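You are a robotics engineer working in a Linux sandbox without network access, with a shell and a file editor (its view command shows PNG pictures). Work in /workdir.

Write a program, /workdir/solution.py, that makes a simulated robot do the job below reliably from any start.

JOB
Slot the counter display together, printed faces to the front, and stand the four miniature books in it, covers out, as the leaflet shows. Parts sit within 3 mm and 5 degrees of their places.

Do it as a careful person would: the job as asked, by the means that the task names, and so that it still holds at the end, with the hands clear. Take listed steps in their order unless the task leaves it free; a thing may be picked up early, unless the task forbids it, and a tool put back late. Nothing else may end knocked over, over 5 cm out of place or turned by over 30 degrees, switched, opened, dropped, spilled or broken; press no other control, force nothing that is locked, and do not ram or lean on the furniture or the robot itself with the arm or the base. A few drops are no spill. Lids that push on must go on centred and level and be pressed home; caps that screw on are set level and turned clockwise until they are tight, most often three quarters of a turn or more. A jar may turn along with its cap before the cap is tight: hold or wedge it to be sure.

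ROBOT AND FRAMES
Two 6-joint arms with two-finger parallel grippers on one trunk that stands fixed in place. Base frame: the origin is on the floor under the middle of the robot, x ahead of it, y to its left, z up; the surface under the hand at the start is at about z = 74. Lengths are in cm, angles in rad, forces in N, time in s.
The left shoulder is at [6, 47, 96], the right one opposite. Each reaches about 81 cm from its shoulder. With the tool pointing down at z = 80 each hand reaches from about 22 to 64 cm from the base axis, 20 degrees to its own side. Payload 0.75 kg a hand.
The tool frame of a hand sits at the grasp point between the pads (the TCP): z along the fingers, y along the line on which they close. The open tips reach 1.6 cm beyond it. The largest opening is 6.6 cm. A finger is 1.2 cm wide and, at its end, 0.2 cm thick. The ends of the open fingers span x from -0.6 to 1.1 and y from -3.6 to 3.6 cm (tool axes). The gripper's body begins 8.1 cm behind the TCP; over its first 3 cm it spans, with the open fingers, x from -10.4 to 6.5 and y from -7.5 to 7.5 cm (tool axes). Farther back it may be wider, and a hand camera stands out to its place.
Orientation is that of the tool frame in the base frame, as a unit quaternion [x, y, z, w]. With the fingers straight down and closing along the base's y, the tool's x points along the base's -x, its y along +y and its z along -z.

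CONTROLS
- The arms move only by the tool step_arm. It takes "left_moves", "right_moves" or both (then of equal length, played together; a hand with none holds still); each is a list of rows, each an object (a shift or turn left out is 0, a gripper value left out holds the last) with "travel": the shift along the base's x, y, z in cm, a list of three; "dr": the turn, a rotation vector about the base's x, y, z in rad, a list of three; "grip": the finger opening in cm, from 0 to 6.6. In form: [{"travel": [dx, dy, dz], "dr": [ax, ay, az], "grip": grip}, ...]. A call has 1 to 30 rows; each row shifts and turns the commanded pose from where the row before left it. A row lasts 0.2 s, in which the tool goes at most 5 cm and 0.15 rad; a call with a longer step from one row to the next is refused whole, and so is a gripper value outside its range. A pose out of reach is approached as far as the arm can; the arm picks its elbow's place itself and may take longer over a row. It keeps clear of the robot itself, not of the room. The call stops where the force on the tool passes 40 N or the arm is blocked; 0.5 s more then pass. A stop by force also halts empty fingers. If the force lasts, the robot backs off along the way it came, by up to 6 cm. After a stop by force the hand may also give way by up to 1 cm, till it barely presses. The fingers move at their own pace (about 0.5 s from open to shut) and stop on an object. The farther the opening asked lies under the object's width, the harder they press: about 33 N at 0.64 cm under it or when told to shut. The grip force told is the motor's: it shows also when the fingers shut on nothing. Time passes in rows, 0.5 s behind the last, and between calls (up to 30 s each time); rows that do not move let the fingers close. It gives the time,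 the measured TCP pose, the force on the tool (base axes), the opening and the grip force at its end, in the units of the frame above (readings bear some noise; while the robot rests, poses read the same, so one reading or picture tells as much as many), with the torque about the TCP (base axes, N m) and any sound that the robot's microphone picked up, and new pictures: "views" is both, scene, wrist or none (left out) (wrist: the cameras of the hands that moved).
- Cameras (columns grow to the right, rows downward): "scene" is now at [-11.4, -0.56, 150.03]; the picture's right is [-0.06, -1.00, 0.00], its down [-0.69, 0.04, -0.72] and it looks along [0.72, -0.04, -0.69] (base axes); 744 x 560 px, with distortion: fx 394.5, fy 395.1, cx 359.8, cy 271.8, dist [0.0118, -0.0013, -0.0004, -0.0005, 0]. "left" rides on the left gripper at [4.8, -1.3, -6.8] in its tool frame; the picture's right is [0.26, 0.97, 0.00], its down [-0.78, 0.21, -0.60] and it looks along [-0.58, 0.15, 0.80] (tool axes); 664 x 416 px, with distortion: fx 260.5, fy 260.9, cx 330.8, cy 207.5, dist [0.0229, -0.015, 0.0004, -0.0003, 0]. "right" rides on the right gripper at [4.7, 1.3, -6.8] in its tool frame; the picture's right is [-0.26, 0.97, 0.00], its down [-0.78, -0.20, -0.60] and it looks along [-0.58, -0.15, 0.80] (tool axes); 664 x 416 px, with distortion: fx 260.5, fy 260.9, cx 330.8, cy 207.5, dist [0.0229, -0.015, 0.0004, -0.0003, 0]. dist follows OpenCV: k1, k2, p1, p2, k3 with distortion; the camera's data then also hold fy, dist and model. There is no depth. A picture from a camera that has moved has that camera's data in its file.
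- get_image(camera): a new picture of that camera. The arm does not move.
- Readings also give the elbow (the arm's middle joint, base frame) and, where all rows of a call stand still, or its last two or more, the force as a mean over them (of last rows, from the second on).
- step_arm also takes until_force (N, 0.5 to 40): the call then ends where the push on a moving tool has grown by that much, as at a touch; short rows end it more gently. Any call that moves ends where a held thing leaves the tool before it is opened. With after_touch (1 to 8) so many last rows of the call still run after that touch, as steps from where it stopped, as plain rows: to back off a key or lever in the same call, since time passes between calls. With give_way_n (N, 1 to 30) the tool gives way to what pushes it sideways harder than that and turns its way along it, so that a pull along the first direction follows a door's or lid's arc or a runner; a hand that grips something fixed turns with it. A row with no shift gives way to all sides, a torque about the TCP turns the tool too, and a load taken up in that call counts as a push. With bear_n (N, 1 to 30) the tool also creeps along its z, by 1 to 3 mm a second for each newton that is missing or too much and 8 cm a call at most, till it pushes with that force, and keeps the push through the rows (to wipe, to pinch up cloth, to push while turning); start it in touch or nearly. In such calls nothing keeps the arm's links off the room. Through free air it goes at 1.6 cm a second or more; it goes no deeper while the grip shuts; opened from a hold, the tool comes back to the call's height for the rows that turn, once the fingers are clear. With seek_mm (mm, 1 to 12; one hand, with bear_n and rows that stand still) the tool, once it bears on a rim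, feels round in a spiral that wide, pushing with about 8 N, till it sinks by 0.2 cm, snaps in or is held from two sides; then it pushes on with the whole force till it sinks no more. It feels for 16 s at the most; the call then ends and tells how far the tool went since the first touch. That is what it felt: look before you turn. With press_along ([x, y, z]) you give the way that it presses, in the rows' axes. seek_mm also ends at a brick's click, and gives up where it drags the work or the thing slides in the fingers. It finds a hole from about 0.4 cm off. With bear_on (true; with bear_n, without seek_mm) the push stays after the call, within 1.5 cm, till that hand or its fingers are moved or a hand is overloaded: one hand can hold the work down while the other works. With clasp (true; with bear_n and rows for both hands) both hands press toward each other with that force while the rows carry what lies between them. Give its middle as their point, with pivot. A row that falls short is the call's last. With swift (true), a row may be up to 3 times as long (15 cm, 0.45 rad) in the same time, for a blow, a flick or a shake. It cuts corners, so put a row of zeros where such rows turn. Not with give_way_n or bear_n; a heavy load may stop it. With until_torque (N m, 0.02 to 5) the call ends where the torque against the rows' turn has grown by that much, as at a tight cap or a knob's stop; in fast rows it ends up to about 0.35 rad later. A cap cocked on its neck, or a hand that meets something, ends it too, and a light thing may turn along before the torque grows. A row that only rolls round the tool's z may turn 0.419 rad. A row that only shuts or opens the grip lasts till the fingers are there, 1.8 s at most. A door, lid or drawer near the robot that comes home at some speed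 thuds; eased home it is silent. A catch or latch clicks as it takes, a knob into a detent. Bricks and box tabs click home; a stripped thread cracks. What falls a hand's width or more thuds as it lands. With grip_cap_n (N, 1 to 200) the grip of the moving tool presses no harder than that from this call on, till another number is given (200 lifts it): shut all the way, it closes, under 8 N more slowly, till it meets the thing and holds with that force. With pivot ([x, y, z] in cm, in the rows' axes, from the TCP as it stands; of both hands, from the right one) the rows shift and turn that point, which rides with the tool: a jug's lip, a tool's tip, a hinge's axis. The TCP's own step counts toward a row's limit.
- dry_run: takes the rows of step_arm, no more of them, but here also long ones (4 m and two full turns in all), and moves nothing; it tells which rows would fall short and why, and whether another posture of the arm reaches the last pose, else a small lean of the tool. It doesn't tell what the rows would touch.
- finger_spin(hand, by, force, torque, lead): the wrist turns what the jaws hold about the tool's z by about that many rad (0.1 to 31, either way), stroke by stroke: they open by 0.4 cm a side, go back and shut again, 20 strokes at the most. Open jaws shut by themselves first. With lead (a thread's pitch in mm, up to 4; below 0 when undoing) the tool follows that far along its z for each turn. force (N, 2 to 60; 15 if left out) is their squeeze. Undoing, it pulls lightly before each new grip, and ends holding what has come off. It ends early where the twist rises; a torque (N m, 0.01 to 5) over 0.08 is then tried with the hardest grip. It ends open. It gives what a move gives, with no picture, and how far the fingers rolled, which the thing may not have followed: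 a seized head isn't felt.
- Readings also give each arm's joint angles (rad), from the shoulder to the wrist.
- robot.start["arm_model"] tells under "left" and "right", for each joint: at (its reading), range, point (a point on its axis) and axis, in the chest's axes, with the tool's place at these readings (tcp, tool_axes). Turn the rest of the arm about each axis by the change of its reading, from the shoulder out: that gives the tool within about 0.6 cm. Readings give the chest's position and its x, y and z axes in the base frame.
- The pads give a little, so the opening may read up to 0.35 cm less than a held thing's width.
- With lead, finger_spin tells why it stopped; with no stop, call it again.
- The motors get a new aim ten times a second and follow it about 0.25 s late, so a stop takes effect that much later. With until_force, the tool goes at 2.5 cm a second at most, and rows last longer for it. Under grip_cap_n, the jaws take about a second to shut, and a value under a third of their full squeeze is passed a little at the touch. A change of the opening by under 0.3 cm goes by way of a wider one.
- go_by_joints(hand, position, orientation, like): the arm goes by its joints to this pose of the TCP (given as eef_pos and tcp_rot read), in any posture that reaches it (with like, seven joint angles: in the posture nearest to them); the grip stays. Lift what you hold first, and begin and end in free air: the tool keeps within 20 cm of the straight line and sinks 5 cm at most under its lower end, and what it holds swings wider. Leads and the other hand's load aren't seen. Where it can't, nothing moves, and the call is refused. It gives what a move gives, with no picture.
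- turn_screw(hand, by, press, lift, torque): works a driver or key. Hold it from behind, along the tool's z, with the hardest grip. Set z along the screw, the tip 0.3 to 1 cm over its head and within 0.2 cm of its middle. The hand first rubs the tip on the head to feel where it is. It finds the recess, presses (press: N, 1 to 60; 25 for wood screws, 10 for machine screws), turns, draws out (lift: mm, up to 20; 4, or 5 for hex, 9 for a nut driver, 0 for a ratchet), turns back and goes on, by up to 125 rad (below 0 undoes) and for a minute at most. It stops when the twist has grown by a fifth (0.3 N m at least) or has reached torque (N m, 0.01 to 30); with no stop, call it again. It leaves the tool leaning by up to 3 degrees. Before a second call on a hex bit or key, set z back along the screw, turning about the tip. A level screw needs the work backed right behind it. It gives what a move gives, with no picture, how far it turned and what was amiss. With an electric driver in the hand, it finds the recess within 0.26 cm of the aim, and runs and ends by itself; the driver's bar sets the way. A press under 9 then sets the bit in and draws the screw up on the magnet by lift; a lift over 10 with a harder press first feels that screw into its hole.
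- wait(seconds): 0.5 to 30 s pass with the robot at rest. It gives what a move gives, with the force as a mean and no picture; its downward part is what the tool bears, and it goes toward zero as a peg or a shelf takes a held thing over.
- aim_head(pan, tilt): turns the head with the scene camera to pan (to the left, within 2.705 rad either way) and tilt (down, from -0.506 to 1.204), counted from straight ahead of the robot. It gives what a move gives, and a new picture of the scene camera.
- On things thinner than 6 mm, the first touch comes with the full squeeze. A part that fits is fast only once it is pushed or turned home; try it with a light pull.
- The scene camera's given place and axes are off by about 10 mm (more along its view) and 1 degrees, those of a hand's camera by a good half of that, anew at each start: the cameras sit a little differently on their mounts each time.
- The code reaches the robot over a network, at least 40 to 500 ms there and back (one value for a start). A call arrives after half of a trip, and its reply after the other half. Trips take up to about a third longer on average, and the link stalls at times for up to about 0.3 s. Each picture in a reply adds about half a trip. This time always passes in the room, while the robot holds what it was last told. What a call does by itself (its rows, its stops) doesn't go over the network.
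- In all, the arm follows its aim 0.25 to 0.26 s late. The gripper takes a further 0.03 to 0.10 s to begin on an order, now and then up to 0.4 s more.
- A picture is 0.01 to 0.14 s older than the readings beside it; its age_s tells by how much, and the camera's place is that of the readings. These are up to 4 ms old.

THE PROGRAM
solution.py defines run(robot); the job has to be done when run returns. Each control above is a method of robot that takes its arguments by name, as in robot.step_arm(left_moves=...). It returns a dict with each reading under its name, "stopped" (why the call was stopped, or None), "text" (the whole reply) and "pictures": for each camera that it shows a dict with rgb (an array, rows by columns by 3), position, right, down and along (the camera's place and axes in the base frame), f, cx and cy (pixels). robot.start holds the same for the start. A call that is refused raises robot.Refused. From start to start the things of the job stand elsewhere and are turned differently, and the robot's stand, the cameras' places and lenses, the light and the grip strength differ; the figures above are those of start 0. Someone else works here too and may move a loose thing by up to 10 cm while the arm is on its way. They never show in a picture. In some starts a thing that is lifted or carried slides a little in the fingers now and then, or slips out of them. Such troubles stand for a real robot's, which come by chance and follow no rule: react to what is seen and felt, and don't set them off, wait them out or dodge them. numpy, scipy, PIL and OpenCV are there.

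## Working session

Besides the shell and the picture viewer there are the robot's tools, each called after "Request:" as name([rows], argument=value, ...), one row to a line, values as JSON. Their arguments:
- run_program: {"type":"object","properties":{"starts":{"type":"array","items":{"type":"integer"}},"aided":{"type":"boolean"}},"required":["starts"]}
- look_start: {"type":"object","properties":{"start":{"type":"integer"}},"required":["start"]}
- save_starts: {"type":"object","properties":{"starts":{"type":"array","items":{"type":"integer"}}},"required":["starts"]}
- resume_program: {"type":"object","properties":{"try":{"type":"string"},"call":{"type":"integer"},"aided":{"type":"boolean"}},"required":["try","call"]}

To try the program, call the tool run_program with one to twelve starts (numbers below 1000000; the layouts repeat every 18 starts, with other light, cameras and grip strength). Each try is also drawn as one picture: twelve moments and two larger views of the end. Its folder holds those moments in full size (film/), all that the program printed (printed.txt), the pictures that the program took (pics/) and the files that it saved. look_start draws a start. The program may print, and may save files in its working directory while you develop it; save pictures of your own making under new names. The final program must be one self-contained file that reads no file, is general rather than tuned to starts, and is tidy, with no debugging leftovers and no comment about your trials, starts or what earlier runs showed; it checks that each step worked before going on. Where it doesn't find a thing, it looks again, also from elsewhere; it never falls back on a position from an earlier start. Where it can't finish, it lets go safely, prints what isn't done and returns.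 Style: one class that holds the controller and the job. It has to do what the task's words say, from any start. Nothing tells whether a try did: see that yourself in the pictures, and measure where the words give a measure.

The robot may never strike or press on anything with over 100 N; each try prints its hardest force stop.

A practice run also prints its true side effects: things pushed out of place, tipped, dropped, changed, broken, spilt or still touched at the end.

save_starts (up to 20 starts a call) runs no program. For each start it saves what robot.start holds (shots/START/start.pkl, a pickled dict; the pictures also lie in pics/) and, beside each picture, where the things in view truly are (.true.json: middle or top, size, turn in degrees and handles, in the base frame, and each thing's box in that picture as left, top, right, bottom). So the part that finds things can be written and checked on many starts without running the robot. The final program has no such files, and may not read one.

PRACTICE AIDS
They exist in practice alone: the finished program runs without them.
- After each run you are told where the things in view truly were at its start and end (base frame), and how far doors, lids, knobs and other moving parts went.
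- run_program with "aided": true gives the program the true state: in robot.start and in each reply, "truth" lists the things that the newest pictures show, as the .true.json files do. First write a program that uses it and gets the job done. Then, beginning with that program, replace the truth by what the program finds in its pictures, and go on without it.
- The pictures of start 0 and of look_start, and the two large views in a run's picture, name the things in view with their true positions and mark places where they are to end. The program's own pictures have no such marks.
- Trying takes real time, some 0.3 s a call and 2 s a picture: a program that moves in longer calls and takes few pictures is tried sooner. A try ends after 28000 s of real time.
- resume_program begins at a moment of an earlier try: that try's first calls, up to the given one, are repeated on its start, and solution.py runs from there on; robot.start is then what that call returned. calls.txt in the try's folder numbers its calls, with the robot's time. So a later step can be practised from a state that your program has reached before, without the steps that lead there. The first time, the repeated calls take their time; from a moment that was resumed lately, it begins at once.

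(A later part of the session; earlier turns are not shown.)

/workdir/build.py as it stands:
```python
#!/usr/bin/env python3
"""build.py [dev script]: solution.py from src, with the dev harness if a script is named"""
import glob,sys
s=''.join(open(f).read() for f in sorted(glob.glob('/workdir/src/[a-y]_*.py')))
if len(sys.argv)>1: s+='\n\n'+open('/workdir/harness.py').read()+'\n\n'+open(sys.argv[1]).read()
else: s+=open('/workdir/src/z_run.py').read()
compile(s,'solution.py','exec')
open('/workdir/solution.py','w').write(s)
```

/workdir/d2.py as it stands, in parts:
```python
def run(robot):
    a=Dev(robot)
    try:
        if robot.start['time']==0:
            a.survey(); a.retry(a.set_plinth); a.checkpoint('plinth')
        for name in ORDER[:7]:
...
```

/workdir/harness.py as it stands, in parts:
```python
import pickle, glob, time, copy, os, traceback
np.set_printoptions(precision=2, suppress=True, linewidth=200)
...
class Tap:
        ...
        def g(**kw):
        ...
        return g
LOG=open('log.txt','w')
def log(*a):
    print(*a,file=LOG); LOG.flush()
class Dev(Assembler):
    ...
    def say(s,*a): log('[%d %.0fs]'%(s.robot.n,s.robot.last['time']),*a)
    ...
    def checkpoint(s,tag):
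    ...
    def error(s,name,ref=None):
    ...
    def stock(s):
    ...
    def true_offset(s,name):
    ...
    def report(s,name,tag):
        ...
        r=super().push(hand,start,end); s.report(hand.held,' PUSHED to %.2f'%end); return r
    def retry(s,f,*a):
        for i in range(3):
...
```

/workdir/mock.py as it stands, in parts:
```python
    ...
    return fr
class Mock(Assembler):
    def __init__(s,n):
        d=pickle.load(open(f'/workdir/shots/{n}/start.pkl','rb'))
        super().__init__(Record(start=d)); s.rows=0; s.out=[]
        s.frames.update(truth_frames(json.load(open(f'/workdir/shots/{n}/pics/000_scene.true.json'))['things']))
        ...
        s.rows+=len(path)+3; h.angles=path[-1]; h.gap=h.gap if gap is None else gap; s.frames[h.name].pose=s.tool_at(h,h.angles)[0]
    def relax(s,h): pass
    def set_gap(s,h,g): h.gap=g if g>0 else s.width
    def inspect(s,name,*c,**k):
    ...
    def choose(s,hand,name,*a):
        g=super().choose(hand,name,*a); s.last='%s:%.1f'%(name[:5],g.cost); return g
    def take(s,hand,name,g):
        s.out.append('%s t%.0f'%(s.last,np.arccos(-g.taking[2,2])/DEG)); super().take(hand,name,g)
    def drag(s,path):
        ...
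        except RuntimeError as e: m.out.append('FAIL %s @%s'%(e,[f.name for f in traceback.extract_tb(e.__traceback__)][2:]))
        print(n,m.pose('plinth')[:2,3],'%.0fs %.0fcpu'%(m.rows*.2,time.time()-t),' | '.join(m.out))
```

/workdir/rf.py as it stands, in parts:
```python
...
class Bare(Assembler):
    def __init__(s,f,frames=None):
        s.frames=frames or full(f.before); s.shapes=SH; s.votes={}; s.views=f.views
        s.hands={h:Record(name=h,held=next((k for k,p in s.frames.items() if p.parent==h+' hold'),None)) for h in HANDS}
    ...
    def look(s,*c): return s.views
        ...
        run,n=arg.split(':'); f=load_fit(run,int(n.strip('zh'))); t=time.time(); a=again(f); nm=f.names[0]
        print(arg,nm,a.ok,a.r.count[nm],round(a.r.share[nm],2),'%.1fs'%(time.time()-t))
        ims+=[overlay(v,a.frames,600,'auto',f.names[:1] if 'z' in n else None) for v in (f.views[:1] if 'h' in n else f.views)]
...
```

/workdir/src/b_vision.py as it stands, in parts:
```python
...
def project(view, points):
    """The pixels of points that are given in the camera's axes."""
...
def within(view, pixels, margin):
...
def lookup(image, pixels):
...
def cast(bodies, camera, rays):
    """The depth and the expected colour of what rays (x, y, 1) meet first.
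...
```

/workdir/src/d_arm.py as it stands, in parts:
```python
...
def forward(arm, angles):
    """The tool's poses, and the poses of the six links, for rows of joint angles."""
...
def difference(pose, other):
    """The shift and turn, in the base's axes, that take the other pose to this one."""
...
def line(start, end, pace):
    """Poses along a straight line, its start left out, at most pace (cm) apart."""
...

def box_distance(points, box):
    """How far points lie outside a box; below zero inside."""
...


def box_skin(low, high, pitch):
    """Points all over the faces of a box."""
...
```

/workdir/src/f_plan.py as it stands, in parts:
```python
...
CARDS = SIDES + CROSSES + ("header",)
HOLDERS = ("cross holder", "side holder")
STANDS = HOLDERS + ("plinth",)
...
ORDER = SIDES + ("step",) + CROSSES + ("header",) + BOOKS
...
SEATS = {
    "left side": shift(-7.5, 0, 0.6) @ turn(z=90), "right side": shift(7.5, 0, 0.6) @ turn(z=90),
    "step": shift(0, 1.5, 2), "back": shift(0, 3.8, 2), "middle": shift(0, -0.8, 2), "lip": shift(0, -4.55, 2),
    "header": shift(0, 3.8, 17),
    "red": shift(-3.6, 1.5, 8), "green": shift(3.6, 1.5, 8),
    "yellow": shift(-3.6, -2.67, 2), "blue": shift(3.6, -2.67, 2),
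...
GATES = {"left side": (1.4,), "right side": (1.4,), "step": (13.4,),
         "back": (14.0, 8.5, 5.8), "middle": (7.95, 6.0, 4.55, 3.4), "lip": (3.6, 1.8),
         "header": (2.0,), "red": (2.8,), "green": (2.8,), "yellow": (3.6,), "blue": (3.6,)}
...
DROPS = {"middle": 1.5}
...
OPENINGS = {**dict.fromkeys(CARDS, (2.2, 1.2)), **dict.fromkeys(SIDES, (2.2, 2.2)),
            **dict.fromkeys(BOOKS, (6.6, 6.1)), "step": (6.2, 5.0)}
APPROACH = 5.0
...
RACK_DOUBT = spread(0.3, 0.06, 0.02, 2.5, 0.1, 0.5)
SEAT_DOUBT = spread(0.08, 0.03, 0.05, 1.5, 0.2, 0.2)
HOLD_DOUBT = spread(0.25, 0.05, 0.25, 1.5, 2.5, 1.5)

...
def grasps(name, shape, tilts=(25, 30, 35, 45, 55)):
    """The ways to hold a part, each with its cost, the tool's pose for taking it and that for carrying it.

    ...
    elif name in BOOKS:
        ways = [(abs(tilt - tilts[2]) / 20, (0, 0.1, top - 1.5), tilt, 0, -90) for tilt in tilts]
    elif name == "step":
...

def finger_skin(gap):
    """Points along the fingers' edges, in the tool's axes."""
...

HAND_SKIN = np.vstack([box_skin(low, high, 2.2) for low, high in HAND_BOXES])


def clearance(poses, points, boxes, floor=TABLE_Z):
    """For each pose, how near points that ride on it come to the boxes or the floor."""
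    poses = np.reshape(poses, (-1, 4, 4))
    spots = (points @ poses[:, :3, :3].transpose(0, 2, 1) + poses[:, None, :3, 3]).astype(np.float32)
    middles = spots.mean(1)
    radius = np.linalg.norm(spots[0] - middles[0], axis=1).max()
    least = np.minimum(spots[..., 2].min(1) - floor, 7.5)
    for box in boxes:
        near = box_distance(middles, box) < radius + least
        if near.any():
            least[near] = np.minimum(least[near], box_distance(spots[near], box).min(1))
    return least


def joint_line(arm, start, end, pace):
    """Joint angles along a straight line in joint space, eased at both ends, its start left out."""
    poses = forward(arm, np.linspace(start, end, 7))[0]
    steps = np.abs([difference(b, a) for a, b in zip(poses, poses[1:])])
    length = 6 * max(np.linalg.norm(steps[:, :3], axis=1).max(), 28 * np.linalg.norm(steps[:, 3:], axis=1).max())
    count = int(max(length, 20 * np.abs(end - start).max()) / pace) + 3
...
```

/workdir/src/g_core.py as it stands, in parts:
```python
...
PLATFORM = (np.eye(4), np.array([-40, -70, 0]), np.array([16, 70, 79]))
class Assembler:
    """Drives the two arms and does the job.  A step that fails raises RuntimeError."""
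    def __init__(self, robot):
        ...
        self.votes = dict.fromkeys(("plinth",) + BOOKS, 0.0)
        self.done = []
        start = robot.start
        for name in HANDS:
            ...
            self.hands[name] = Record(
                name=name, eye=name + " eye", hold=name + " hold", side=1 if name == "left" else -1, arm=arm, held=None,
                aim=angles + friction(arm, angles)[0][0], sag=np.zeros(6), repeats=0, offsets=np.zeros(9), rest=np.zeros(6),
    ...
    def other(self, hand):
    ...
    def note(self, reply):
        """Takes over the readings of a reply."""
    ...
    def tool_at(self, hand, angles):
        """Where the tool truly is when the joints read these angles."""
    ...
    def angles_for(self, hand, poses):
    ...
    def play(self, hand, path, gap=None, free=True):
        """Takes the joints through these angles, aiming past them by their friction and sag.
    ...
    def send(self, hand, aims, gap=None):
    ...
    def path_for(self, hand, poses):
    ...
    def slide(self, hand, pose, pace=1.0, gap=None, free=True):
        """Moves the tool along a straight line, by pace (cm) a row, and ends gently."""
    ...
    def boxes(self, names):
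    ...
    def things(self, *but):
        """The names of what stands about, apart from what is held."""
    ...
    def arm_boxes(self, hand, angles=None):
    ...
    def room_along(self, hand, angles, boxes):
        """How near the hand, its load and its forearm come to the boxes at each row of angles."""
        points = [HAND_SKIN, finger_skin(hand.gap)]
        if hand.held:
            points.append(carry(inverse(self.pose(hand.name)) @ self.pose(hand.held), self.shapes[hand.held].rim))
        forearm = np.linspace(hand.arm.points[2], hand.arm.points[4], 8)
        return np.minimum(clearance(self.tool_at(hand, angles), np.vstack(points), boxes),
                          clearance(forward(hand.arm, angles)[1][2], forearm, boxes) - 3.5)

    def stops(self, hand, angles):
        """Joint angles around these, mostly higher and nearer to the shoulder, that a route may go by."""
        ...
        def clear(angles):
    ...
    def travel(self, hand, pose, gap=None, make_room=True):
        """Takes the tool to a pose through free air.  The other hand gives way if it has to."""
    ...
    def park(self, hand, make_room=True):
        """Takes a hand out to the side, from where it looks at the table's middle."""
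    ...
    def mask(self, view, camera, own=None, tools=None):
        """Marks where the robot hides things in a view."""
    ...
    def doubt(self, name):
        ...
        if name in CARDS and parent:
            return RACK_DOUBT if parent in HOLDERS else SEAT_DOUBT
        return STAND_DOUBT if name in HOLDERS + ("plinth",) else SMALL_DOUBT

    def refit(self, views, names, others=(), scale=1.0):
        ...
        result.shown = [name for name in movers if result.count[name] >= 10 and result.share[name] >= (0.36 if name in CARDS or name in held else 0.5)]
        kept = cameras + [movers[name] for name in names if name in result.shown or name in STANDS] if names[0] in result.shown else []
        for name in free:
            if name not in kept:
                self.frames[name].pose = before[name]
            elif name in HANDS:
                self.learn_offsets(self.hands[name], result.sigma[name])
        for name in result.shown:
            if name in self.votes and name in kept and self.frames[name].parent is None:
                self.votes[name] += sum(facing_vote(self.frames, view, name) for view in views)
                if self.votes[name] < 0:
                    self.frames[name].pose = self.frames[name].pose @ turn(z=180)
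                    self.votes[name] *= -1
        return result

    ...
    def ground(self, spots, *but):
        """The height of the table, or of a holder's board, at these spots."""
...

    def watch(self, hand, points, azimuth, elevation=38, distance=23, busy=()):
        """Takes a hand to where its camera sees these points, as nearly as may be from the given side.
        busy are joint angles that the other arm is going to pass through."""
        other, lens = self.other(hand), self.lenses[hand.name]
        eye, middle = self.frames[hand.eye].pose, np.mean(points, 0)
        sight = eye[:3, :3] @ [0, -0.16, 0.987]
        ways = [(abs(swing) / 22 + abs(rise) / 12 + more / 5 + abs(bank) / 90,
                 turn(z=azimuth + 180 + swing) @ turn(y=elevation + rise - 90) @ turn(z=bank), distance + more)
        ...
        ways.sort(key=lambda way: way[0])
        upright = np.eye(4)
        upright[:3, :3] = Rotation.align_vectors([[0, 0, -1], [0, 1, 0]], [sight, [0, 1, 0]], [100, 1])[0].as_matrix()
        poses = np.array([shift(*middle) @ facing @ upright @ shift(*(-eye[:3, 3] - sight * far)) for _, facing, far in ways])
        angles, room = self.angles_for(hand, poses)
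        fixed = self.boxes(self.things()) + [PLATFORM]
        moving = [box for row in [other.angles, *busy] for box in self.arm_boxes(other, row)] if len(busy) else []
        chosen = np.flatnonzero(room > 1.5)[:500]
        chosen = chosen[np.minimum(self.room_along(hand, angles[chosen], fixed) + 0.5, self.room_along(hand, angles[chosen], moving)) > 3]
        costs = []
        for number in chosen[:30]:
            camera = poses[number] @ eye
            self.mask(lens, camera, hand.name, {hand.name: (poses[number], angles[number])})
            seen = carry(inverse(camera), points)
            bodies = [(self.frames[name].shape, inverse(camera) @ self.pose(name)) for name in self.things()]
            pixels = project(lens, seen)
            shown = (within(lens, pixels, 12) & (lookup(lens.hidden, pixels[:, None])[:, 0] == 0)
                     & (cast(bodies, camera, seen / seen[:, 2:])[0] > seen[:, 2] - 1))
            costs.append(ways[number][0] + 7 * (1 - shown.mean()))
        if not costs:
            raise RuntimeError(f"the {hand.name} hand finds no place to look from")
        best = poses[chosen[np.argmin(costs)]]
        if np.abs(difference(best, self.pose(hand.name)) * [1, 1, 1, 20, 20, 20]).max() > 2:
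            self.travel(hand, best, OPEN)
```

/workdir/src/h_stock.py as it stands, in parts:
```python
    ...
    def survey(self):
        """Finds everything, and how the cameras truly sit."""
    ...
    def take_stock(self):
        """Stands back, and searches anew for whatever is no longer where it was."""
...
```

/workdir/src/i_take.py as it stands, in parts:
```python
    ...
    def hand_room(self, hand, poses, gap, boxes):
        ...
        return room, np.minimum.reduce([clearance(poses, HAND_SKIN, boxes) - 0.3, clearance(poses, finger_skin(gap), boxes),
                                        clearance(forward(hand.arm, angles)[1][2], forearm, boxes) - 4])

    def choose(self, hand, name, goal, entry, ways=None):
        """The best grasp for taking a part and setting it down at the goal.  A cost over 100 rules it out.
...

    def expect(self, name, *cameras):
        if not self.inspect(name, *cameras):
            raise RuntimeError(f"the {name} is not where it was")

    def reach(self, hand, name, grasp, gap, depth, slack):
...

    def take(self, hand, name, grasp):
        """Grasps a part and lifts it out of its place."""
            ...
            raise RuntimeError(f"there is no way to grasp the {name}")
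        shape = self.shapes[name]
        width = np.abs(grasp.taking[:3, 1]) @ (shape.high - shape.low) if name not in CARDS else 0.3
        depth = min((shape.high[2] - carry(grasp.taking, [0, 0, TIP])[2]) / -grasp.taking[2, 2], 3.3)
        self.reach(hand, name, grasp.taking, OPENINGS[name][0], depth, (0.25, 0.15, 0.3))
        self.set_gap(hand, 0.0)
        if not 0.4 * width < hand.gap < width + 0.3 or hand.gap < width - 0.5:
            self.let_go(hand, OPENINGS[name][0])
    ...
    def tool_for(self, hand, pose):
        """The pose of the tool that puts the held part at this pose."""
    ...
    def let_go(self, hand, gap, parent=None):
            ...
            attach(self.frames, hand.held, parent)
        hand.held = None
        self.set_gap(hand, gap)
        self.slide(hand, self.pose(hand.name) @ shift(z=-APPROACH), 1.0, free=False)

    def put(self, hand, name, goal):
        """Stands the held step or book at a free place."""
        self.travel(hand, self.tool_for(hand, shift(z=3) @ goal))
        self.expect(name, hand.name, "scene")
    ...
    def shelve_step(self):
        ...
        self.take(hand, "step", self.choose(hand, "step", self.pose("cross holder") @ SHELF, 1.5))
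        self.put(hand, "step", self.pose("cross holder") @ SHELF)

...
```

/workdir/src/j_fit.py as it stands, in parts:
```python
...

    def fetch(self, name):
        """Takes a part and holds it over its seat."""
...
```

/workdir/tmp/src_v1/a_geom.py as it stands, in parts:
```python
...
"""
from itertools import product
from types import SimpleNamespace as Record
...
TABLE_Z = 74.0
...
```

```bash
cd /workdir && cp -r src tmp/src_v2 && python3 - <<'E'
import re
def sub(f,a,b,n=1):
    s=open(f).read(); assert s.count(a)>=1,(f,a); open(f,'w').write(s.replace(a,b) if n==0 else s.replace(a,b,n))
sub('src/f_plan.py','''**dict.fromkeys(BOOKS, (6.6, 6.1)), "step"''','''**dict.fromkeys(BOOKS, (6.6, 6.35)), "step"''')
sub('src/f_plan.py','(0, 0.1, top - 1.5), tilt','(0, 0.0, top - 1.25), tilt')
sub('src/f_plan.py','''HOLD_DOUBT =''','''LANDING_DOUBT = spread(0.12, 0.05, 0.7, 1.5, 1.0, 0.3)
HOLD_DOUBT =''')
sub('src/g_core.py','''            return RACK_DOUBT if parent in HOLDERS else SEAT_DOUBT
''','''            return RACK_DOUBT if parent in HOLDERS else SEAT_DOUBT if name in self.done else LANDING_DOUBT
''')
sub('src/g_core.py','''        self.done = []
''','''        self.done, self.tries = [], dict.fromkeys(ORDER, 0)
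''')
sub('src/g_core.py','''        kept = cameras + [movers[name] for name in names if name in result.shown or name in STANDS] if names[0] in result.shown else []
''','''        kept = cameras + [movers[name] for name in names if name in result.shown or name in STANDS] if names[0] in result.shown else []
        votes = {name: [facing_vote(self.frames, view, name) for view in views] for name in result.shown
                 if kept and name in self.votes and self.frames[name].parent is None and not (name == "plinth" and self.done)}
''')
sub('src/g_core.py','''        for name in result.shown:
            if name in self.votes and name in kept and self.frames[name].parent is None:
                self.votes[name] += sum(facing_vote(self.frames, view, name) for view in views)
                if self.votes[name] < 0:
                    self.frames[name].pose = self.frames[name].pose @ turn(z=180)
                    self.votes[name] *= -1
''','''        for name, cast_votes in votes.items():
            self.votes[name] += np.dot(cast_votes, np.abs(cast_votes))
            if self.votes[name] < 0:
                self.frames[name].pose = self.frames[name].pose @ turn(z=180)
                self.votes[name] *= -1
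''')
sub('src/i_take.py','''    def expect(self, name, *cameras):
        if not self.inspect(name, *cameras):
            raise''','''    def expect(self, name, *cameras):
        before = self.pose(name)
        if not self.inspect(name, *cameras) or abs(difference(self.pose(name), before)[5]) > 25 * DEG:
            raise''')
s=open('src/j_fit.py').read()
s=s[:s.index('    def fetch(self')]+'''    def entering(self, name):
        """Whether a part is over its seat and between the others."""
        offsets = self.offsets(name)
        return np.abs(offsets[:, :2]).max() < 1.5 and offsets[:, 2].min() < GATES[name][0] + 1

    def grasp_for(self, name):
        return self.choose(self.worker(name), name, self.seat(name) @ shift(z=DROPS.get(name, 0)), GATES[name][0])

    def fetch(self, name):
        """Takes a part and holds it over its seat."""
        hand = self.worker(name)
        if not hand.held:
            grasp = self.grasp_for(name)
            self.stand_by(hand, name, grasp.carrying)
            self.take(hand, name, grasp)
        if not self.entering(name):
            self.travel(hand, self.tool_for(hand, self.seat(name) @ shift(0, -2 * (name in BOOKS), GATES[name][0] + 2)))
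        self.stand_by(hand, name, inverse(self.pose(name)) @ self.pose(hand.name))
        self.expect(name, *HANDS)
        return hand

    def lower(self, hand):
        """Takes the held part from its last narrow place down to its seat."""
        name = hand.held
        if name in CARDS:
            self.push(hand, self.height(name), DROPS.get(name, -0.1))
        else:
            if self.height(name) > 3:
                self.slide(hand, self.over(hand, 2), 0.6, free=False)
            self.line_up(hand, 2, 0.5)
            self.push(hand, 2, -0.1)
        if self.height(name) > DROPS.get(name, 0) + 0.4:
            raise RuntimeError(f"the {name} does not go home")

    def fault(self, name):
        """How far (cm) a part that has been let go is from its place; 5 degrees count as 0.3."""
        if self.frames[name].parent != "plinth":
            return np.inf
        offsets = self.offsets(name)
        if name in CARDS:
            return max(0.8 * self.height(name), abs(offsets[:, 0].mean()) * (name == "header"))
        if name == "step":
            return np.abs(offsets * [0.8, 1.2, 0.8]).max()
        return max(np.linalg.norm(offsets.mean(0)), 0.06 * abs(wrap(yaw_of(self.pose(name)) - yaw_of(self.seat(name)))))

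    def seated(self, name):
        """Whether a part is in its place.  After each try, less is asked of it."""
        return self.fault(name) < min(0.16 + 0.05 * self.tries[name], 0.3)

    def fit_in(self, name):
        """Puts a part in its place, and looks whether it stays there."""
        if self.tries[name] >= 5:
            raise RuntimeError(f"the {name} does not stay in its place")
        hand = self.fetch(name)
        self.thread(hand)
        self.lower(hand)
        self.let_go(hand, OPENINGS[name][1], "plinth")
        self.tries[name] += 1
        self.frames[name].pose = shift(z=-0.7 * DROPS.get(name, 0)) @ self.frames[name].pose
        self.expect(name, *HANDS)
'''
open('src/j_fit.py','w').write(s)
open('src/k_books.py','w').write('''
    # ------------------------------------------------------------ the books

    def free_places(self, name, yaws):
        """Places on level ground where a part could stand, the nearest first."""
        shape, here = self.shapes[name], self.pose(name)[:3, 3]
        spots = here + corners(np.arange(-16, 17, 2), np.arange(-16, 17, 2), [0])
        spots = spots[(spots[:, 0] > 30) & (spots[:, 0] < 56)]
        spots[:, 2] = self.ground(spots)
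        poses = np.array([shift(*spot) @ turn(z=yaw) for spot in spots[np.argsort(np.hypot(*(spots - here)[:, :2].T))] for yaw in yaws])
        base = corners(*zip(shape.low, shape.high))
        level = np.array([np.ptp(self.ground(carry(pose, base))) == 0 for pose in poses])
        return poses[level & (clearance(shift(z=1.3) @ poses, shape.rim, self.boxes(self.things(name)), 0) > 1.2)]

    def check_facing(self, name):
        """Looks at a book's narrow sides till it is plain which of them is the spine."""
        hand = self.worker(name)
        for side in (1, -1):
            if self.votes[name] < 0.5:
                pose = self.pose(name) @ turn(z=0 if self.pose(name)[1, 0] * side > 0 else 180)
                self.watch(hand, carry(pose, corners([2.9], [0], [2, 4, 6, 8])), yaw_of(pose))
                if not self.inspect(name, hand.name, "scene"):
                    raise RuntimeError(f"the {name} is not where it was")

    def turn_book(self, names):
        """Stands one of these books so that it can be taken from the side of its cover."""
        best = Record(cost=100)
        for name in names:
            hand, first = self.worker(name), self.frames[name].pose
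            ways = grasps(name, self.shapes[name], (-10, 10, 0, -25, 25))
            if self.choose(hand, name, first, 1.5, ways).cost > best.cost:
                continue
            for number, goal in enumerate(self.free_places(name, (-100, -125))[:40]):
                self.frames[name].pose = goal
                cost = self.grasp_for(name).cost + number / 10
                self.frames[name].pose = first
                if cost < best.cost:
                    grasp = self.choose(hand, name, goal, 1.5, ways)
                    if cost + grasp.cost < best.cost:
                        best = Record(cost=cost + grasp.cost, name=name, grasp=grasp, goal=goal)
        if best.cost == 100:
            raise RuntimeError("none of the books can be reached")
        self.take(hand, best.name, best.grasp)
        self.put(hand, best.name, best.goal)
        self.expect(best.name, hand.name, "scene")

    def next_book(self, names):
        """The book that is easiest to put in.  Where none can be as it stands, one is turned first."""
        for name in names:
            self.check_facing(name)
        for _ in range(4):
            costs = [self.grasp_for(name).cost for name in names]
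            if min(costs) < 100:
                return names[np.argmin(costs)]
            self.turn_book([name for name in names if self.frames[name].parent is None])
        raise RuntimeError("none of the books can be reached")
''')
open('src/l_job.py','w').write('''
    # ------------------------------------------------------------ the job

    def assemble(self):
        """Goes on with the leaflet's steps from where they stand."""
        for hand in self.hands.values():
            if hand.held and hand.errand:
                self.put(hand, hand.held, hand.errand)
        if not self.done and not self.hands["left"].held:
            self.set_plinth()
        for name in ORDER[:-len(BOOKS)]:
            while name not in self.done:
                if self.seated(name):
                    self.done.append(name)
                else:
                    self.fit_in(name)
        while waiting := [name for name in BOOKS if not self.seated(name)]:
            self.fit_in(self.hands["left"].held or self.next_book(waiting))

    def holding(self, hand):
        width = 0.3 if hand.held in CARDS else 4.0 if hand.held == "step" else 5.6
        return max(0.4 * width, width - 0.5) < hand.gap < width + 0.3

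    def recover(self):
        """Takes the hands out of the work after a trouble, and looks how things stand."""
        self.note(self.robot.wait(seconds=1))
        for hand in self.hands.values():
            if hand.held and not self.holding(hand):
                self.let_go(hand, OPENINGS[hand.held][1], "plinth" if self.entering(hand.held) else None)
            elif hand.held and self.entering(hand.held):
                self.slide(hand, self.over(hand, GATES[hand.held][0] + 2), 0.6, free=False)
        self.take_stock()

    def withdraw(self):
        """Sets down whatever is still held, and takes the hands clear."""
        for hand in self.hands.values():
            with suppress(RuntimeError, IndexError, self.robot.Refused):
                if hand.held:
                    self.put(hand, hand.held, self.free_places(hand.held, [yaw_of(self.pose(hand.held))])[0])
                self.park(hand)

    def work(self):
        """Does the whole job, goes on after troubles, and says how it ended."""
        surveyed = False
        for troubles in range(12):
            try:
                if not surveyed:
                    self.survey()
                    surveyed = True
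                elif troubles:
                    self.recover()
                self.assemble()
                break
            except (RuntimeError, self.robot.Refused) as trouble:
                print("Trouble:", trouble)
        self.withdraw()
        missing = [name for name in ORDER if name not in self.frames or self.fault(name) > 0.3]
        print("Not in place: " + ", ".join(missing) if missing else "The display is assembled and the books are in it.")
''')
open('src/z_run.py','w').write('''

def run(robot):
    Assembler(robot).work()
''')
sub('src/a_geom.py','from itertools import product','from contextlib import suppress\nfrom itertools import product')
sub('src/g_core.py','arm=arm, held=None,','arm=arm, held=None, errand=None,')
s=open('src/i_take.py').read()
s=s.replace('''    def put(self, hand, name, goal):
        """Stands the held step or book at a free place."""
''','''    def put(self, hand, goal):
        """Stands the held part at a free place."""
        name, hand.errand = hand.held, goal
''').replace('''        hand.held = None
        self.set_gap''','''        hand.held = hand.errand = None
        self.set_gap''').replace('self.put(hand, "step", ','self.put(hand, ')
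s=s.replace('''        shape = self.shapes[name]
        width = np.abs(grasp.taking[:3, 1]) @ (shape.high - shape.low) if name not in CARDS else 0.3
''','''        shape = self.shapes[name]
''').replace('if not 0.4 * width < hand.gap < width + 0.3 or hand.gap < width - 0.5:','if not self.holding(hand, name):')
s=s.replace('''    def take(self, hand''','''    def holding(self, hand, name):
        """Whether the shut fingers stand as far apart as they do on this part."""
        width = 0.3 if name in CARDS else 5.6 if name in BOOKS else 4.0
        return max(0.4 * width, width - 0.5) < hand.gap < width + 0.3

    def take(self, hand''')
open('src/i_take.py','w').write(s)
sub('src/k_books.py','self.put(hand, best.name, best.goal)','self.put(hand, best.goal)')
sub('src/l_job.py','''            if hand.held and hand.errand:
                self.put(hand, hand.held, hand.errand)''','''            if hand.errand is not None:
                self.put(hand, hand.errand)''')
sub('src/l_job.py','self.put(hand, hand.held, self.free','self.put(hand, self.free')
sub('src/l_job.py','''    def holding(self, hand):
        width = 0.3 if hand.held in CARDS else 4.0 if hand.held == "step" else 5.6
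        return max(0.4 * width, width - 0.5) < hand.gap < width + 0.3

''','')
sub('src/l_job.py','not self.holding(hand):','not self.holding(hand, hand.held):')
s=open('mock.py').read()
s=s.replace("    def relax(s,h): pass\n","""    def send(s,h,aims,gap=None): s.rows+=len(aims)+2
    def stroke(s,h,start,end,*a,**k):
        s.play(h,s.path_for(h,[start,*line(start,end,.28)]))
    def route(s,*a):
        t=time.time(); r=super().route(*a); T['route']+=time.time()-t; return r
    def turn_book(s,n): s.out.append('TURN'); super().turn_book(n)
    def put(s,h,g):
        s.out.append('put %s %.0f'%((g[:2,3]-s.pose(h.held)[:2,3]).round(),yaw_of(g))); super().put(h,g)
    def expect(s,name,*c):
        s.inspect(name); s.pics+=len(c)
        if s.frames[name].parent=='plinth': s.frames[name].pose=SEATS[name]
""").replace("s.rows=0;","s.rows=0; s.pics=0;").replace("class Mock","import collections; T=collections.Counter()\nclass Mock").replace("g=super().choose(hand,name,*a); s.last='%s:%.1f'%(name[:5],g.cost); return g","t=time.time(); g=super().choose(hand,name,*a); T['choose']+=time.time()-t; return g").replace("'%s t%.0f'%(s.last,","'%s:%.1f t%.0f'%(name[:4],g.cost,").replace("'%.0fs %.0fcpu'%(m.rows*.2,","'%.0fs %dp %.0fcpu'%(m.rows*.2,m.pics,")
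open('mock.py','w').write(s)
E
time python3 mock.py "m.assemble(); m.withdraw()" 6 0 2; python3 -m cProfile -s cumtime mock.py "m.assemble()" 6 | head -45 | cut -c1-130
```

```text
6 [36. -6.] 418s 182p 104cpu drag -74 r3.8 | left:0.8 t20 | righ:1.4 t30 | step:1.0 t0 | back:1.3 t30 | midd:0.3 t0 | lip:2.3 t0 |
         8452755 function calls (8411923 primitive calls) in 106.340 seconds

   Ordered by: cumulative time

   ncalls  tottime  percall  cumtime  percall filename:lineno(function)
    416/1    0.157    0.000  106.344  106.344 {built-in method builtins.exec}
        1    0.002    0.002  106.344  106.344 mock.py:1(<module>)
        1    0.000    0.000  104.378  104.378 <string>:1784(assemble)
       11    0.001    0.000   99.513    9.047 <string>:1714(fit_in)
       11    0.001    0.000   99.137    9.012 <string>:1673(fetch)
     3038    5.564    0.002   72.919    0.024 <string>:912(clearance)
      888    0.119    0.000   70.111    0.079 <string>:1118(room_along)
   129039   25.189    0.000   64.040    0.000 <string>:704(box_distance)
       40    0.001    0.000   62.715    1.568 <string>:1172(travel)
       40    0.005    0.000   62.600    1.565 mock.py:28(route)
       40    0.256    0.006   62.595    1.565 <string>:1140(route)
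      804    0.064    0.000   56.586    0.070 <string>:1146(clear)
       22    0.039    0.002   34.573    1.572 <string>:1585(stand_by)
       22    1.934    0.088   34.473    1.567 <string>:1301(watch)
   495263   33.451    0.000   33.451    0.000 {method 'reduce' of 'numpy.ufunc' objects}
   152241    0.379    0.000   21.869    0.000 {method 'max' of 'numpy.ndarray' objects}
   152241    0.176    0.000   21.490    0.000 _methods.py:41(_amax)
   138509    5.609    0.000   15.572    0.000 _linalg.py:2623(norm)
       12    0.001    0.000   10.494    0.875 <string>:1439(reach)
       11    0.001    0.000   10.361    0.942 mock.py:41(take)
       11    0.001    0.000   10.360    0.942 <string>:1460(take)
      418    0.040    0.000    7.419    0.018 <string>:1409(hand_room)
       21    0.001    0.000    6.803    0.324 <string>:1670(grasp_for)
       21    0.002    0.000    6.799    0.324 mock.py:39(choose)
       21    0.048    0.002    6.797    0.324 <string>:1416(choose)
     5840    3.408    0.001    5.799    0.001 <string>:598(forward)
   195952    1.486    0.000    5.786    0.000 <string>:34(twist)
      660    0.127    0.000    5.148    0.008 <string>:1193(mask)
      660    1.654    0.003    4.657    0.007 <string>:323(cast)
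       63    0.011    0.000    4.375    0.069 __init__.py:1(<module>)
   111446    0.168    0.000    3.465    0.000 <string>:29(turn)
      832    0.154    0.000    3.097    0.004 <string>:926(joint_line)
      660    0.512    0.001    2.948    0.004 <string>:309(hull_mask)
        4    0.000    0.000    2.845    0.711 <string>:1771(next_book)
   158907    2.561    0.000    2.720    0.000 <string>:56(carry)
   195952    2.511    0.000    2.511    0.000 {Rodrigues}
     2077    0.083    0.000    2.486    0.001 <string>:985(tool_at)
      821    0.044    0.000    2.273    0.003 <string>:989(angles_for)
   278843    1.636    0.000    2.266    0.000 _twodim_base_impl.py:176(eye)Traceback (most recent call last):
  File "/workdir/mock.py", line 49, in <module>
    try: exec(sys.argv[1])
         ~~~~^^^^^^^^^^^^^
  File "<string>", line 1, in <module>
  File "<string>", line 1813, in withdraw
AttributeError: 'types.SimpleNamespace' object has no attribute 'Refused'

real	1m25.371s
user	1m21.113s
sys	0m2.014s
```

```bash
cd /workdir && cat > ed.py <<'E'
def sub(f,a,b):
    f=f if '.' in f else __import__('glob').glob('/workdir/src/%s_*'%f)[0]
    s=open(f).read(); assert s.count(a)==1,(f,s.count(a),a); open(f,'w').write(s.replace(a,b))
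def between(f,a,b,new):
    f=f if '.' in f else __import__('glob').glob('/workdir/src/%s_*'%f)[0]
    s=open(f).read(); i=s.index(a); j=s.index(b,i) if b else len(s); open(f,'w').write(s[:i]+new+s[j:])
E
python3 - <<'E'
from ed import *
between('d','def box_distance','def box_skin','''def box_distance(poses, points, box):
    """For each pose, how far points that ride on it stay outside a box; below zero inside."""
    pose, low, high = box
    local = (inverse(pose)[:3] @ poses).astype(np.float32)
    local[..., 3] -= (low + high) / 2
    spots = local.transpose(1, 0, 2).reshape(-1, 4) @ np.c_[points, np.ones(len(points))].T.astype(np.float32)
    beyond = np.abs(spots.reshape(3, len(poses), -1)) - ((high - low) / 2).astype(np.float32)[:, None, None]
    deepest = beyond.max(0).min(1)
    beyond = np.maximum(beyond, 0, out=beyond)
    return np.sqrt(np.einsum("ipn,ipn->pn", beyond, beyond).min(1)) + np.minimum(deepest, 0)


''')
between('f','def clearance','def joint_line','''def clearance(poses, points, boxes, floor=TABLE_Z):
    """For each pose, how near (up to 4 cm) points that ride on it come to the boxes or the floor."""
    poses = np.reshape(poses, (-1, 4, 4))
    middle = (points.min(0) + points.max(0)) / 2
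    radius = np.linalg.norm(points - middle, axis=1).max()
    least = np.minimum((poses[:, 2, :3] @ points.T).min(1) + poses[:, 2, 3] - floor, 4.0)
    if not boxes:
        return least
    places, lows, highs = map(np.array, zip(*boxes))
    local = (poses[:, :3] @ np.append(middle, 1) - places[:, None, :3, 3]) @ places[:, :3, :3]
    bounds = np.linalg.norm(local - np.clip(local, lows[:, None], highs[:, None]), axis=2) - radius
    for number in np.argsort(bounds.min(1)):
        near = bounds[number] < least
        if near.any():
            least[near] = np.minimum(least[near], box_distance(poses[near], points, boxes[number]))
    return least


''')
sub('f','HAND_SKIN = np.vstack([box_skin(low, high, 2.2) for low, high in HAND_BOXES])','HAND_SKIN = np.vstack([box_skin(low, high, 2.2) for low, high in HAND_BOXES])\nFOREARM = 3.5')
between('g','        points = [HAND_SKIN, finger_skin','    def stops','''        tools, parts = self.tool_at(hand, angles), [HAND_SKIN, finger_skin(hand.gap)]
        if hand.held:
            parts.append(carry(inverse(self.pose(hand.name)) @ self.pose(hand.held), self.shapes[hand.held].rim))
        return np.minimum.reduce([clearance(tools, points, boxes) for points in parts] + [forearm_room(hand.arm, angles, boxes)])

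''')
sub('f','HAND_SKIN = np.vstack([box_skin(low, high, 2.2) for low, high in HAND_BOXES])\nFOREARM = 3.5','HAND_SKIN = np.vstack([box_skin(low, high, 2.2) for low, high in HAND_BOXES])')
sub('f','def joint_line','''def forearm_room(arm, angles, boxes):
    """For rows of angles, how near the forearm comes to the boxes."""
    return clearance(forward(arm, angles)[1][2], np.linspace(arm.points[2], arm.points[4], 8), boxes, most=7.5) - 3.5


def joint_line''')
sub('f','def clearance(poses, points, boxes, floor=TABLE_Z):','def clearance(poses, points, boxes, floor=TABLE_Z, most=4.0):')
sub('f','how near (up to 4 cm) points','how near points')
sub('f','- floor, 4.0)','- floor, most)')
sub('i','''        forearm = np.linspace(hand.arm.points[2], hand.arm.points[4], 8)
''','')
sub('i','clearance(forward(hand.arm, angles)[1][2], forearm, boxes) - 4]','forearm_room(hand.arm, angles, boxes) - 0.5]')
between('g','        ways = [(abs(swing)','    if np.abs(difference(best','''        upright = np.eye(4)
        upright[:3, :3] = Rotation.align_vectors([[0, 0, -1], [0, 1, 0]], [sight, [0, 1, 0]], [100, 1])[0].as_matrix()
        ways = np.array(list(product(range(-100, 101, 20), (-12, 0, 12, 24), range(-160, 161, 40), (0, 4, 9, 15))))
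        costs = np.abs(ways) @ [1 / 22, 1 / 12, 1 / 90, 1 / 5]
        poses = np.tile(shift(*middle), (len(ways), 1, 1))
        poses[:, :3, :3] = Rotation.from_euler("ZYZ", ways[:, :3] + [azimuth + 180, elevation - 90, 0], degrees=True).as_matrix()
        poses = poses @ upright
        poses[:, :3, 3] -= np.einsum("nij,nj->ni", poses[:, :3, :3], eye[:3, 3] + np.outer(distance + ways[:, 3], sight))
        angles, room = self.angles_for(hand, poses)
        fixed = self.boxes(self.things()) + [PLATFORM]
        moving = [box for row in [other.angles, *busy] for box in self.arm_boxes(other, row)] if len(busy) else []
        order = np.array([number for number in np.argsort(costs) if room[number] > 1.5], int)
        best, least, tried = None, np.inf, 0
        for chosen in np.array_split(order, len(order) // 30 + 1):
            if not len(chosen) or costs[chosen[0]] > least or tried > 30:
                break
            free = np.minimum(self.room_along(hand, angles[chosen], fixed) + 0.5, self.room_along(hand, angles[chosen], moving))
            for number in chosen[free > 3]:
                if costs[number] < least:
                    tried += 1
                    cost = costs[number] + 7 * (1 - self.share_seen(hand, angles[number], points))
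                    if cost < least:
                        best, least = poses[number], cost
        if best is None:
            raise RuntimeError(f"the {hand.name} hand finds no place to look from")
    ''')
sub('g','''        other, lens = self.other(hand), self.lenses[hand.name]
        eye, middle = self.frames[hand.eye].pose, np.mean(points, 0)
''','''        other, eye, middle = self.other(hand), self.frames[hand.eye].pose, np.mean(points, 0)
''')
sub('g','    def watch(self','''    def share_seen(self, hand, angles, points):
        """What share of the points a hand's camera would see at these joint angles."""
        tool, lens = self.tool_at(hand, angles)[0], self.lenses[hand.name]
        camera = tool @ self.frames[hand.eye].pose
        self.mask(lens, camera, hand.name, {hand.name: (tool, angles)})
        seen = carry(inverse(camera), points)
        bodies = [(self.frames[name].shape, inverse(camera) @ self.pose(name)) for name in self.things()]
        pixels = project(lens, seen)
        return np.mean(within(lens, pixels, 12) & (lookup(lens.hidden, pixels[:, None])[:, 0] == 0)
                       & (cast(bodies, camera, seen / seen[:, 2:])[0] > seen[:, 2] - 1))

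    def watch(self''')
sub('mock.py','Record(start=d)','Record(start=d,Refused=ValueError)')
E
tail -8 src/g_core.py; python3 -m cProfile -s tottime mock.py "m.assemble()" 6 | head -22 | cut -c1-330
```

```text
                    tried += 1
                    cost = costs[number] + 7 * (1 - self.share_seen(hand, angles[number], points))
                    if cost < least:
                        best, least = poses[number], cost
        if best is None:
            raise RuntimeError(f"the {hand.name} hand finds no place to look from")
        if np.abs(difference(best, self.pose(hand.name)) * [1, 1, 1, 20, 20, 20]).max() > 2:
            self.travel(hand, best, OPEN)
6 [36. -6.] 417s 182p 31cpu drag -74 r3.8 | left:0.8 t20 | righ:1.4 t30 | step:1.0 t0 | back:1.3 t30 | midd:0.3 t0 | lip:2.3 t0 | head:0.5 t0 | red:0.9 t35 | gree:1.2 t35 | blue:2.0 t35 | yell:2.5 t35
         5916794 function calls (5882368 primitive calls) in 32.721 seconds

   Ordered by: internal time

   ncalls  tottime  percall  cumtime  percall filename:lineno(function)
     6226    3.132    0.001    5.344    0.001 <string>:598(forward)
     4828    3.002    0.001   12.195    0.003 <string>:917(clearance)
    20648    2.737    0.000    6.466    0.000 <string>:704(box_distance)
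   340496    2.419    0.000    2.419    0.000 {method 'reduce' of 'numpy.ufunc' objects}
    22705    1.125    0.000    1.446    0.000 _index_tricks_impl.py:344(__getitem__)
   115396    0.823    0.000    1.130    0.000 _twodim_base_impl.py:176(eye)
      364    0.797    0.002    2.268    0.006 <string>:323(cast)
     5448    0.671    0.000    0.849    0.000 <string>:288(project)
    33017    0.649    0.000    1.017    0.000 <string>:49(inverse)
    38572    0.623    0.000    1.151    0.000 _shape_base_impl.py:1211(tile)
     5424    0.497    0.000    1.709    0.000 <string>:41(rotvec)
     6094    0.477    0.000    0.915    0.000 numeric.py:2373(isclose)
    39465    0.458    0.000    0.580    0.000 numeric.py:910(outer)
      821    0.449    0.001    1.948    0.002 <string>:624(backward)
    17366    0.441    0.000    0.441    0.000 _methods.py:98(_clip)
    21664    0.433    0.000    0.433    0.000 {Rodrigues}
```

```bash
cd /workdir && export OMP_NUM_THREADS=1 OPENBLAS_NUM_THREADS=1; (python3 mock.py "m.assemble(); m.withdraw()" 0 1 2 3 4 5 6 7 8 > tmp/m_a.txt 2>&1 &  python3 mock.py "m.assemble(); m.withdraw()" 9 10 11 12 13 14 15 16 17 > tmp/m_b.txt 2>&1; wait); cat tmp/m_a.txt tmp/m_b.txt | sed 's/ | / /g'
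```

```text
0 [36. -5.] 456s 188p 25cpu step:0.0 t0 put [  6. -28.] -87 drag 53 r2.8 left:0.8 t20 righ:1.2 t30 step:1.0 t0 back:1.8 t30 midd:0.3 t0 lip:2.3 t0 head:0.7 t10 red:0.9 t35 yell:2.0 t35 gree:1.2 t35 blue:2.0 t35
1 [36.   1.5] 483s 188p 28cpu drag 81 r1.5 drag 59 r2.8 left:0.4 t10 righ:0.6 t10 step:0.6 t10 back:5.9 t45 midd:1.4 t10 lip:2.8 t10 head:0.9 t20 red:0.9 t35 blue:2.0 t35 yell:2.6 t25 gree:2.7 t25
2 [36.73 -0.77] 539s 188p 28cpu step:0.0 t0 put [  4. -22.] -95 drag 117 r2.6 left:0.4 t10 righ:0.8 t20 step:0.6 t10 back:0.8 t20 midd:0.3 t10 lip:2.4 t0 head:0.3 t10 gree:0.9 t35 blue:2.0 t35 red:1.5 t35 yell:2.2 t30
3 [ 36. -10.] 464s 196p 36cpu step:0.0 t0 put [  8. -27.] -77 drag -111 r2.7 left:1.2 t30 righ:2.0 t50 step:1.0 t0 back:0.3 t0 midd:0.3 t0 lip:2.6 t0 head:0.3 t0 gree:0.9 t35 yell:2.0 t35 blue:2.0 t35 TURN red:0.0 t0 put [-0. -0.] -100 red:1.2 t35
4 [ 36. -10.] 418s 182p 27cpu drag 52 r2.6 left:1.6 t40 righ:2.0 t50 step:1.0 t0 back:6.1 t15 midd:0.3 t0 lip:2.6 t0 head:0.3 t0 red:0.9 t35 gree:1.2 t35 yell:2.0 t35 blue:2.0 t35
5 [36. -7.] 443s 188p 25cpu drag -125 r2.0 drag -32 r2.7 left:0.9 t20 righ:1.6 t40 step:1.0 t0 back:1.4 t20 midd:0.3 t0 lip:2.3 t0 head:0.3 t0 red:0.9 t35 yell:2.0 t35 gree:1.2 t35 blue:2.0 t35
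6 [36. -6.] 426s 182p 23cpu drag -74 r3.8 left:0.8 t20 righ:1.4 t30 step:1.0 t0 back:1.3 t30 midd:0.3 t0 lip:2.3 t0 head:0.5 t0 red:0.9 t35 gree:1.2 t35 blue:2.0 t35 yell:2.5 t35
7 [36. -6.] 434s 188p 27cpu step:0.0 t0 put [  4. -28.] -80 drag -21 r3.2 left:0.8 t20 righ:1.4 t30 step:1.0 t0 back:0.7 t10 midd:0.3 t0 lip:2.3 t0 head:0.5 t0 red:0.9 t35 gree:1.2 t35 yell:2.0 t35 blue:2.0 t35
8 [36. -6.] 453s 188p 36cpu step:0.0 t0 put [ 2. -4.] -80 drag -48 r2.7 left:0.8 t20 righ:1.4 t30 step:1.0 t0 back:7.0 t25 midd:0.8 t10 lip:2.3 t0 head:0.5 t0 red:0.9 t35 gree:2.0 t25 blue:2.0 t35 yell:2.6 t25
9 [36.  -2.5] 446s 182p 28cpu drag 77 r2.7 left:0.7 t10 righ:1.1 t20 step:1.3 t10 back:1.0 t20 midd:0.0 t0 lip:2.3 t0 head:0.7 t10 red:0.9 t35 gree:1.2 t35 blue:2.0 t35 yell:2.2 t35
10 [36. -1.] 447s 182p 27cpu drag 4 r2.8 left:0.4 t10 righ:0.8 t20 step:0.8 t10 back:6.0 t31 midd:0.3 t10 lip:2.3 t0 head:0.7 t10 red:0.9 t35 blue:2.0 t35 yell:2.2 t30 gree:1.2 t35
11 [36. -6.] 423s 182p 25cpu drag 22 r3.8 left:0.8 t20 righ:1.4 t30 step:1.0 t0 back:3.0 t30 midd:0.7 t10 lip:2.3 t0 head:0.5 t0 red:0.9 t35 gree:1.2 t35 yell:2.0 t35 blue:2.0 t35
12 [36.  -5.5] 439s 188p 25cpu drag -145 r1.8 drag -30 r1.8 left:0.8 t20 righ:1.2 t30 step:1.0 t0 back:2.9 t21 midd:0.3 t0 lip:2.3 t0 head:0.7 t10 red:0.9 t35 gree:2.0 t35 blue:2.0 t35 yell:2.2 t35
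13 [36.  5.] 520s 188p 27cpu step:0.0 t0 put [  4. -14.] -91 drag -128 r2.6 left:0.0 t0 righ:0.4 t10 step:2.7 t20 back:1.0 t30 midd:1.3 t10 lip:3.2 t20 head:0.9 t20 red:0.9 t35 gree:1.2 t35 blue:2.2 t30 yell:2.5 t30
14 [36.   2.5] 473s 182p 26cpu drag 44 r2.0 left:0.8 t20 righ:0.4 t10 step:0.7 t10 back:2.0 t45 midd:0.6 t10 lip:2.8 t10 head:0.7 t20 red:0.9 t35 gree:1.2 t35 blue:2.0 t35 yell:2.2 t30
15 [36. -5.] 420s 182p 21cpu drag 132 r2.4 left:0.8 t20 righ:1.2 t30 step:1.0 t0 back:0.8 t10 midd:0.3 t0 lip:2.3 t0 head:0.7 t10 gree:0.9 t35 yell:2.0 t35 blue:2.0 t35 red:2.0 t25
16 [36. -2.] 485s 188p 30cpu step:0.0 t0 put [  6. -27.] -87 drag -72 r1.6 left:0.4 t10 righ:0.8 t20 step:1.1 t10 back:1.3 t30 midd:0.2 t0 lip:2.3 t0 head:0.7 t10 red:0.9 t35 gree:1.2 t35 blue:2.0 t35 yell:2.2 t30
17 [36. -6.] 422s 182p 30cpu drag -73 r4.0 left:0.8 t20 righ:1.4 t30 step:1.0 t0 back:1.6 t30 midd:0.3 t0 lip:2.3 t0 head:0.5 t0 red:0.9 t35 gree:1.2 t35 yell:2.0 t35 blue:2.0 t35
```

```bash
cd /workdir && python3 - <<'E'
from ed import *
between('harness.py','    def retry(s',None,'''    def survey(s):
        if s.robot.start['time']==0:
            super().survey(); s.stock()
    def set_plinth(s):
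        super().set_plinth(); s.checkpoint('plinth')
    def recover(s):
        s.say('RECOVER'); super().recover(); s.stock()
    def check_facing(s,name):
        v=s.votes[name]; super().check_facing(name); s.say('  facing',name,'%.2f->%.2f'%(v,s.votes[name]),s.error(name))
    def put(s,hand,goal):
        s.say('PUT',hand.held,goal[:3,3],round(yaw_of(goal))); super().put(hand,goal)
    def fit_in(s,name):
        super().fit_in(name); s.report(name,'FREE fault %.2f'%s.fault(name)); s.checkpoint(name)
    def withdraw(s):
        super().withdraw(); s.look('scene')
        for n in ORDER:
            if n in s.frames and s.frames[n].parent=='plinth': s.say('END',n,'fault %.2f'%s.fault(n),'true',s.true_offset(n))
_print=print
def print(*a):
    log('!!',*a); _print(*a)
    if sys.exc_info()[0]: log('!! at',[f.name for f in traceback.extract_tb(sys.exc_info()[2]) if f.name!='g'][1:])
''')
sub('harness.py','import pickle,','import sys, pickle,')
sub('rf.py','s.votes={};',"s.votes=dict.fromkeys(('plinth',)+BOOKS,0.); s.done=[k for k,p in s.frames.items() if p.parent=='plinth'];")
sub('rf.py',"'%.1fs'%(time.time()-t))","'%.1fs'%(time.time()-t),{k:round(v,2) for k,v in a.votes.items() if v})")
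open('d5.py','w').write('''def run(robot):
    try: Dev(robot).work()
    except Exception as e: log(traceback.format_exc()); _print(repr(e))
''')
E
python3 rf.py 019_start6:2 019_start6:5 019_start6:6 019_start6:7 019_start6:8 019_start6:15 019_start6:16 019_start6:40; ./build.py d5.py
```

```text
Traceback (most recent call last):
  File "/workdir/rf.py", line 18, in <module>
    print(arg,nm,a.ok,a.r.count[nm],round(a.r.share[nm],2),'%.1fs'%(time.time()-t),{k:round(v,2) for k,v in a.votes.items() if v})
    ~~~~~^^^^^^^^^^^^^^^^^^^^^^^^^^^^^^^^^^^^^^^^^^^^^^^^^^^^^^^^^^^^^^^^^^^^^^^^^^^^^^^^^^^^^^^^^^^^^^^^^^^^^^^^^^^^^^^^^^^^^^^^^
  File "<string>", line 1974, in print
  File "<string>", line 1878, in log
TypeError: print() got an unexpected keyword argument 'file'
```

```bash
cd /workdir && python3 - <<'E'
from ed import *
sub('harness.py',"    print(*a,file=LOG); LOG.flush()","    _print(*a,file=LOG); LOG.flush()")
between('harness.py','_print=print',None,'')
sub('harness.py',"LOG=open('log.txt','w')","LOG=open('log.txt','w'); _print=print")
open('d5.py','w').write('''def print(*a):
    log('!!',*a); _print(*a)
    if sys.exc_info()[0]: log('!! at',[f.name for f in traceback.extract_tb(sys.exc_info()[2]) if f.name!='g'][1:])
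def run(robot):
    try: Dev(robot).work()
    except Exception as e: log(traceback.format_exc()); _print(repr(e))
''')
E
python3 rf.py 019_start6:2 019_start6:5 019_start6:6 019_start6:7 019_start6:8 019_start6:15 019_start6:16 019_start6:40; ./build.py d5.py
```

```text
019_start6:2 plinth True 345 0.72 0.7s {'plinth': np.float64(0.01)}
019_start6:5 plinth False 326 0.46 1.9s {}
019_start6:6 cross holder True 236 0.72 2.7s {'plinth': np.float64(0.18)}
019_start6:7 left side True 138 0.6 2.3s {'plinth': np.float64(0.01), 'yellow': np.float64(0.1)}
019_start6:8 left side True 125 0.6 1.7s {'plinth': np.float64(0.01), 'yellow': np.float64(0.1)}
019_start6:15 right side True 140 0.55 1.2s {'green': np.float64(0.11), 'yellow': np.float64(0.1)}
019_start6:16 right side True 192 0.67 1.5s {}
019_start6:40 back True 252 0.78 1.9s {}
```

```bash
cd /workdir && ./lg2 019_start6 | grep -E "fit#([1-8]) " ; python3 rf.py 019_start6:5z 019_start6:4z
```

```text
[10 11s] fit#1 scene+left+right cross holder 234/0.70 moved [.02 0 0 .01 .01 -.] err [.18 -.5 -.] .1 3.4s
[13 35s] fit#2 right+scene plinth 346/0.73 moved [-.02 -.08 0 0 0 .07] err [.19 -.44 .01] -.1 1.4s
[16 40s] fit#3 right+scene plinth 383/0.71 moved [-.05 -.01 0 0 0 -.06] err [.15 -.4 .01] -.2 1.2s
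[26 61s] fit#4 right+scene plinth 326/0.46 moved [. 0 . 0 . .] err [-.2 -.1 .] .0 .8s
[26 61s] fit#5 right+scene plinth 326/0.45 moved [. 0 . 0 . .] err [-.2 -.1 .] .0 1.0s
[30 68s] fit#6 scene+left+right cross holder 234/0.72 moved [.07 .12 0 .01 .01 .41] err [.12 -.47 -.] .1 1.8s
[34 78s] fit#7 left+scene left side 137/0.60 moved [-.25 .09 -.01 -.04 .01 .35] err [.06 -.1 -.] -.4 .7s
[37 82s] fit#8 left+scene left side 125/0.60 moved [-.15 -.01 0 .16 .01 -.17] err [-.09 -.12 -.] -.6 .7s
019_start6:5z plinth False 326 0.46 1.7s {}
019_start6:4z plinth False 326 0.46 2.1s {}
```

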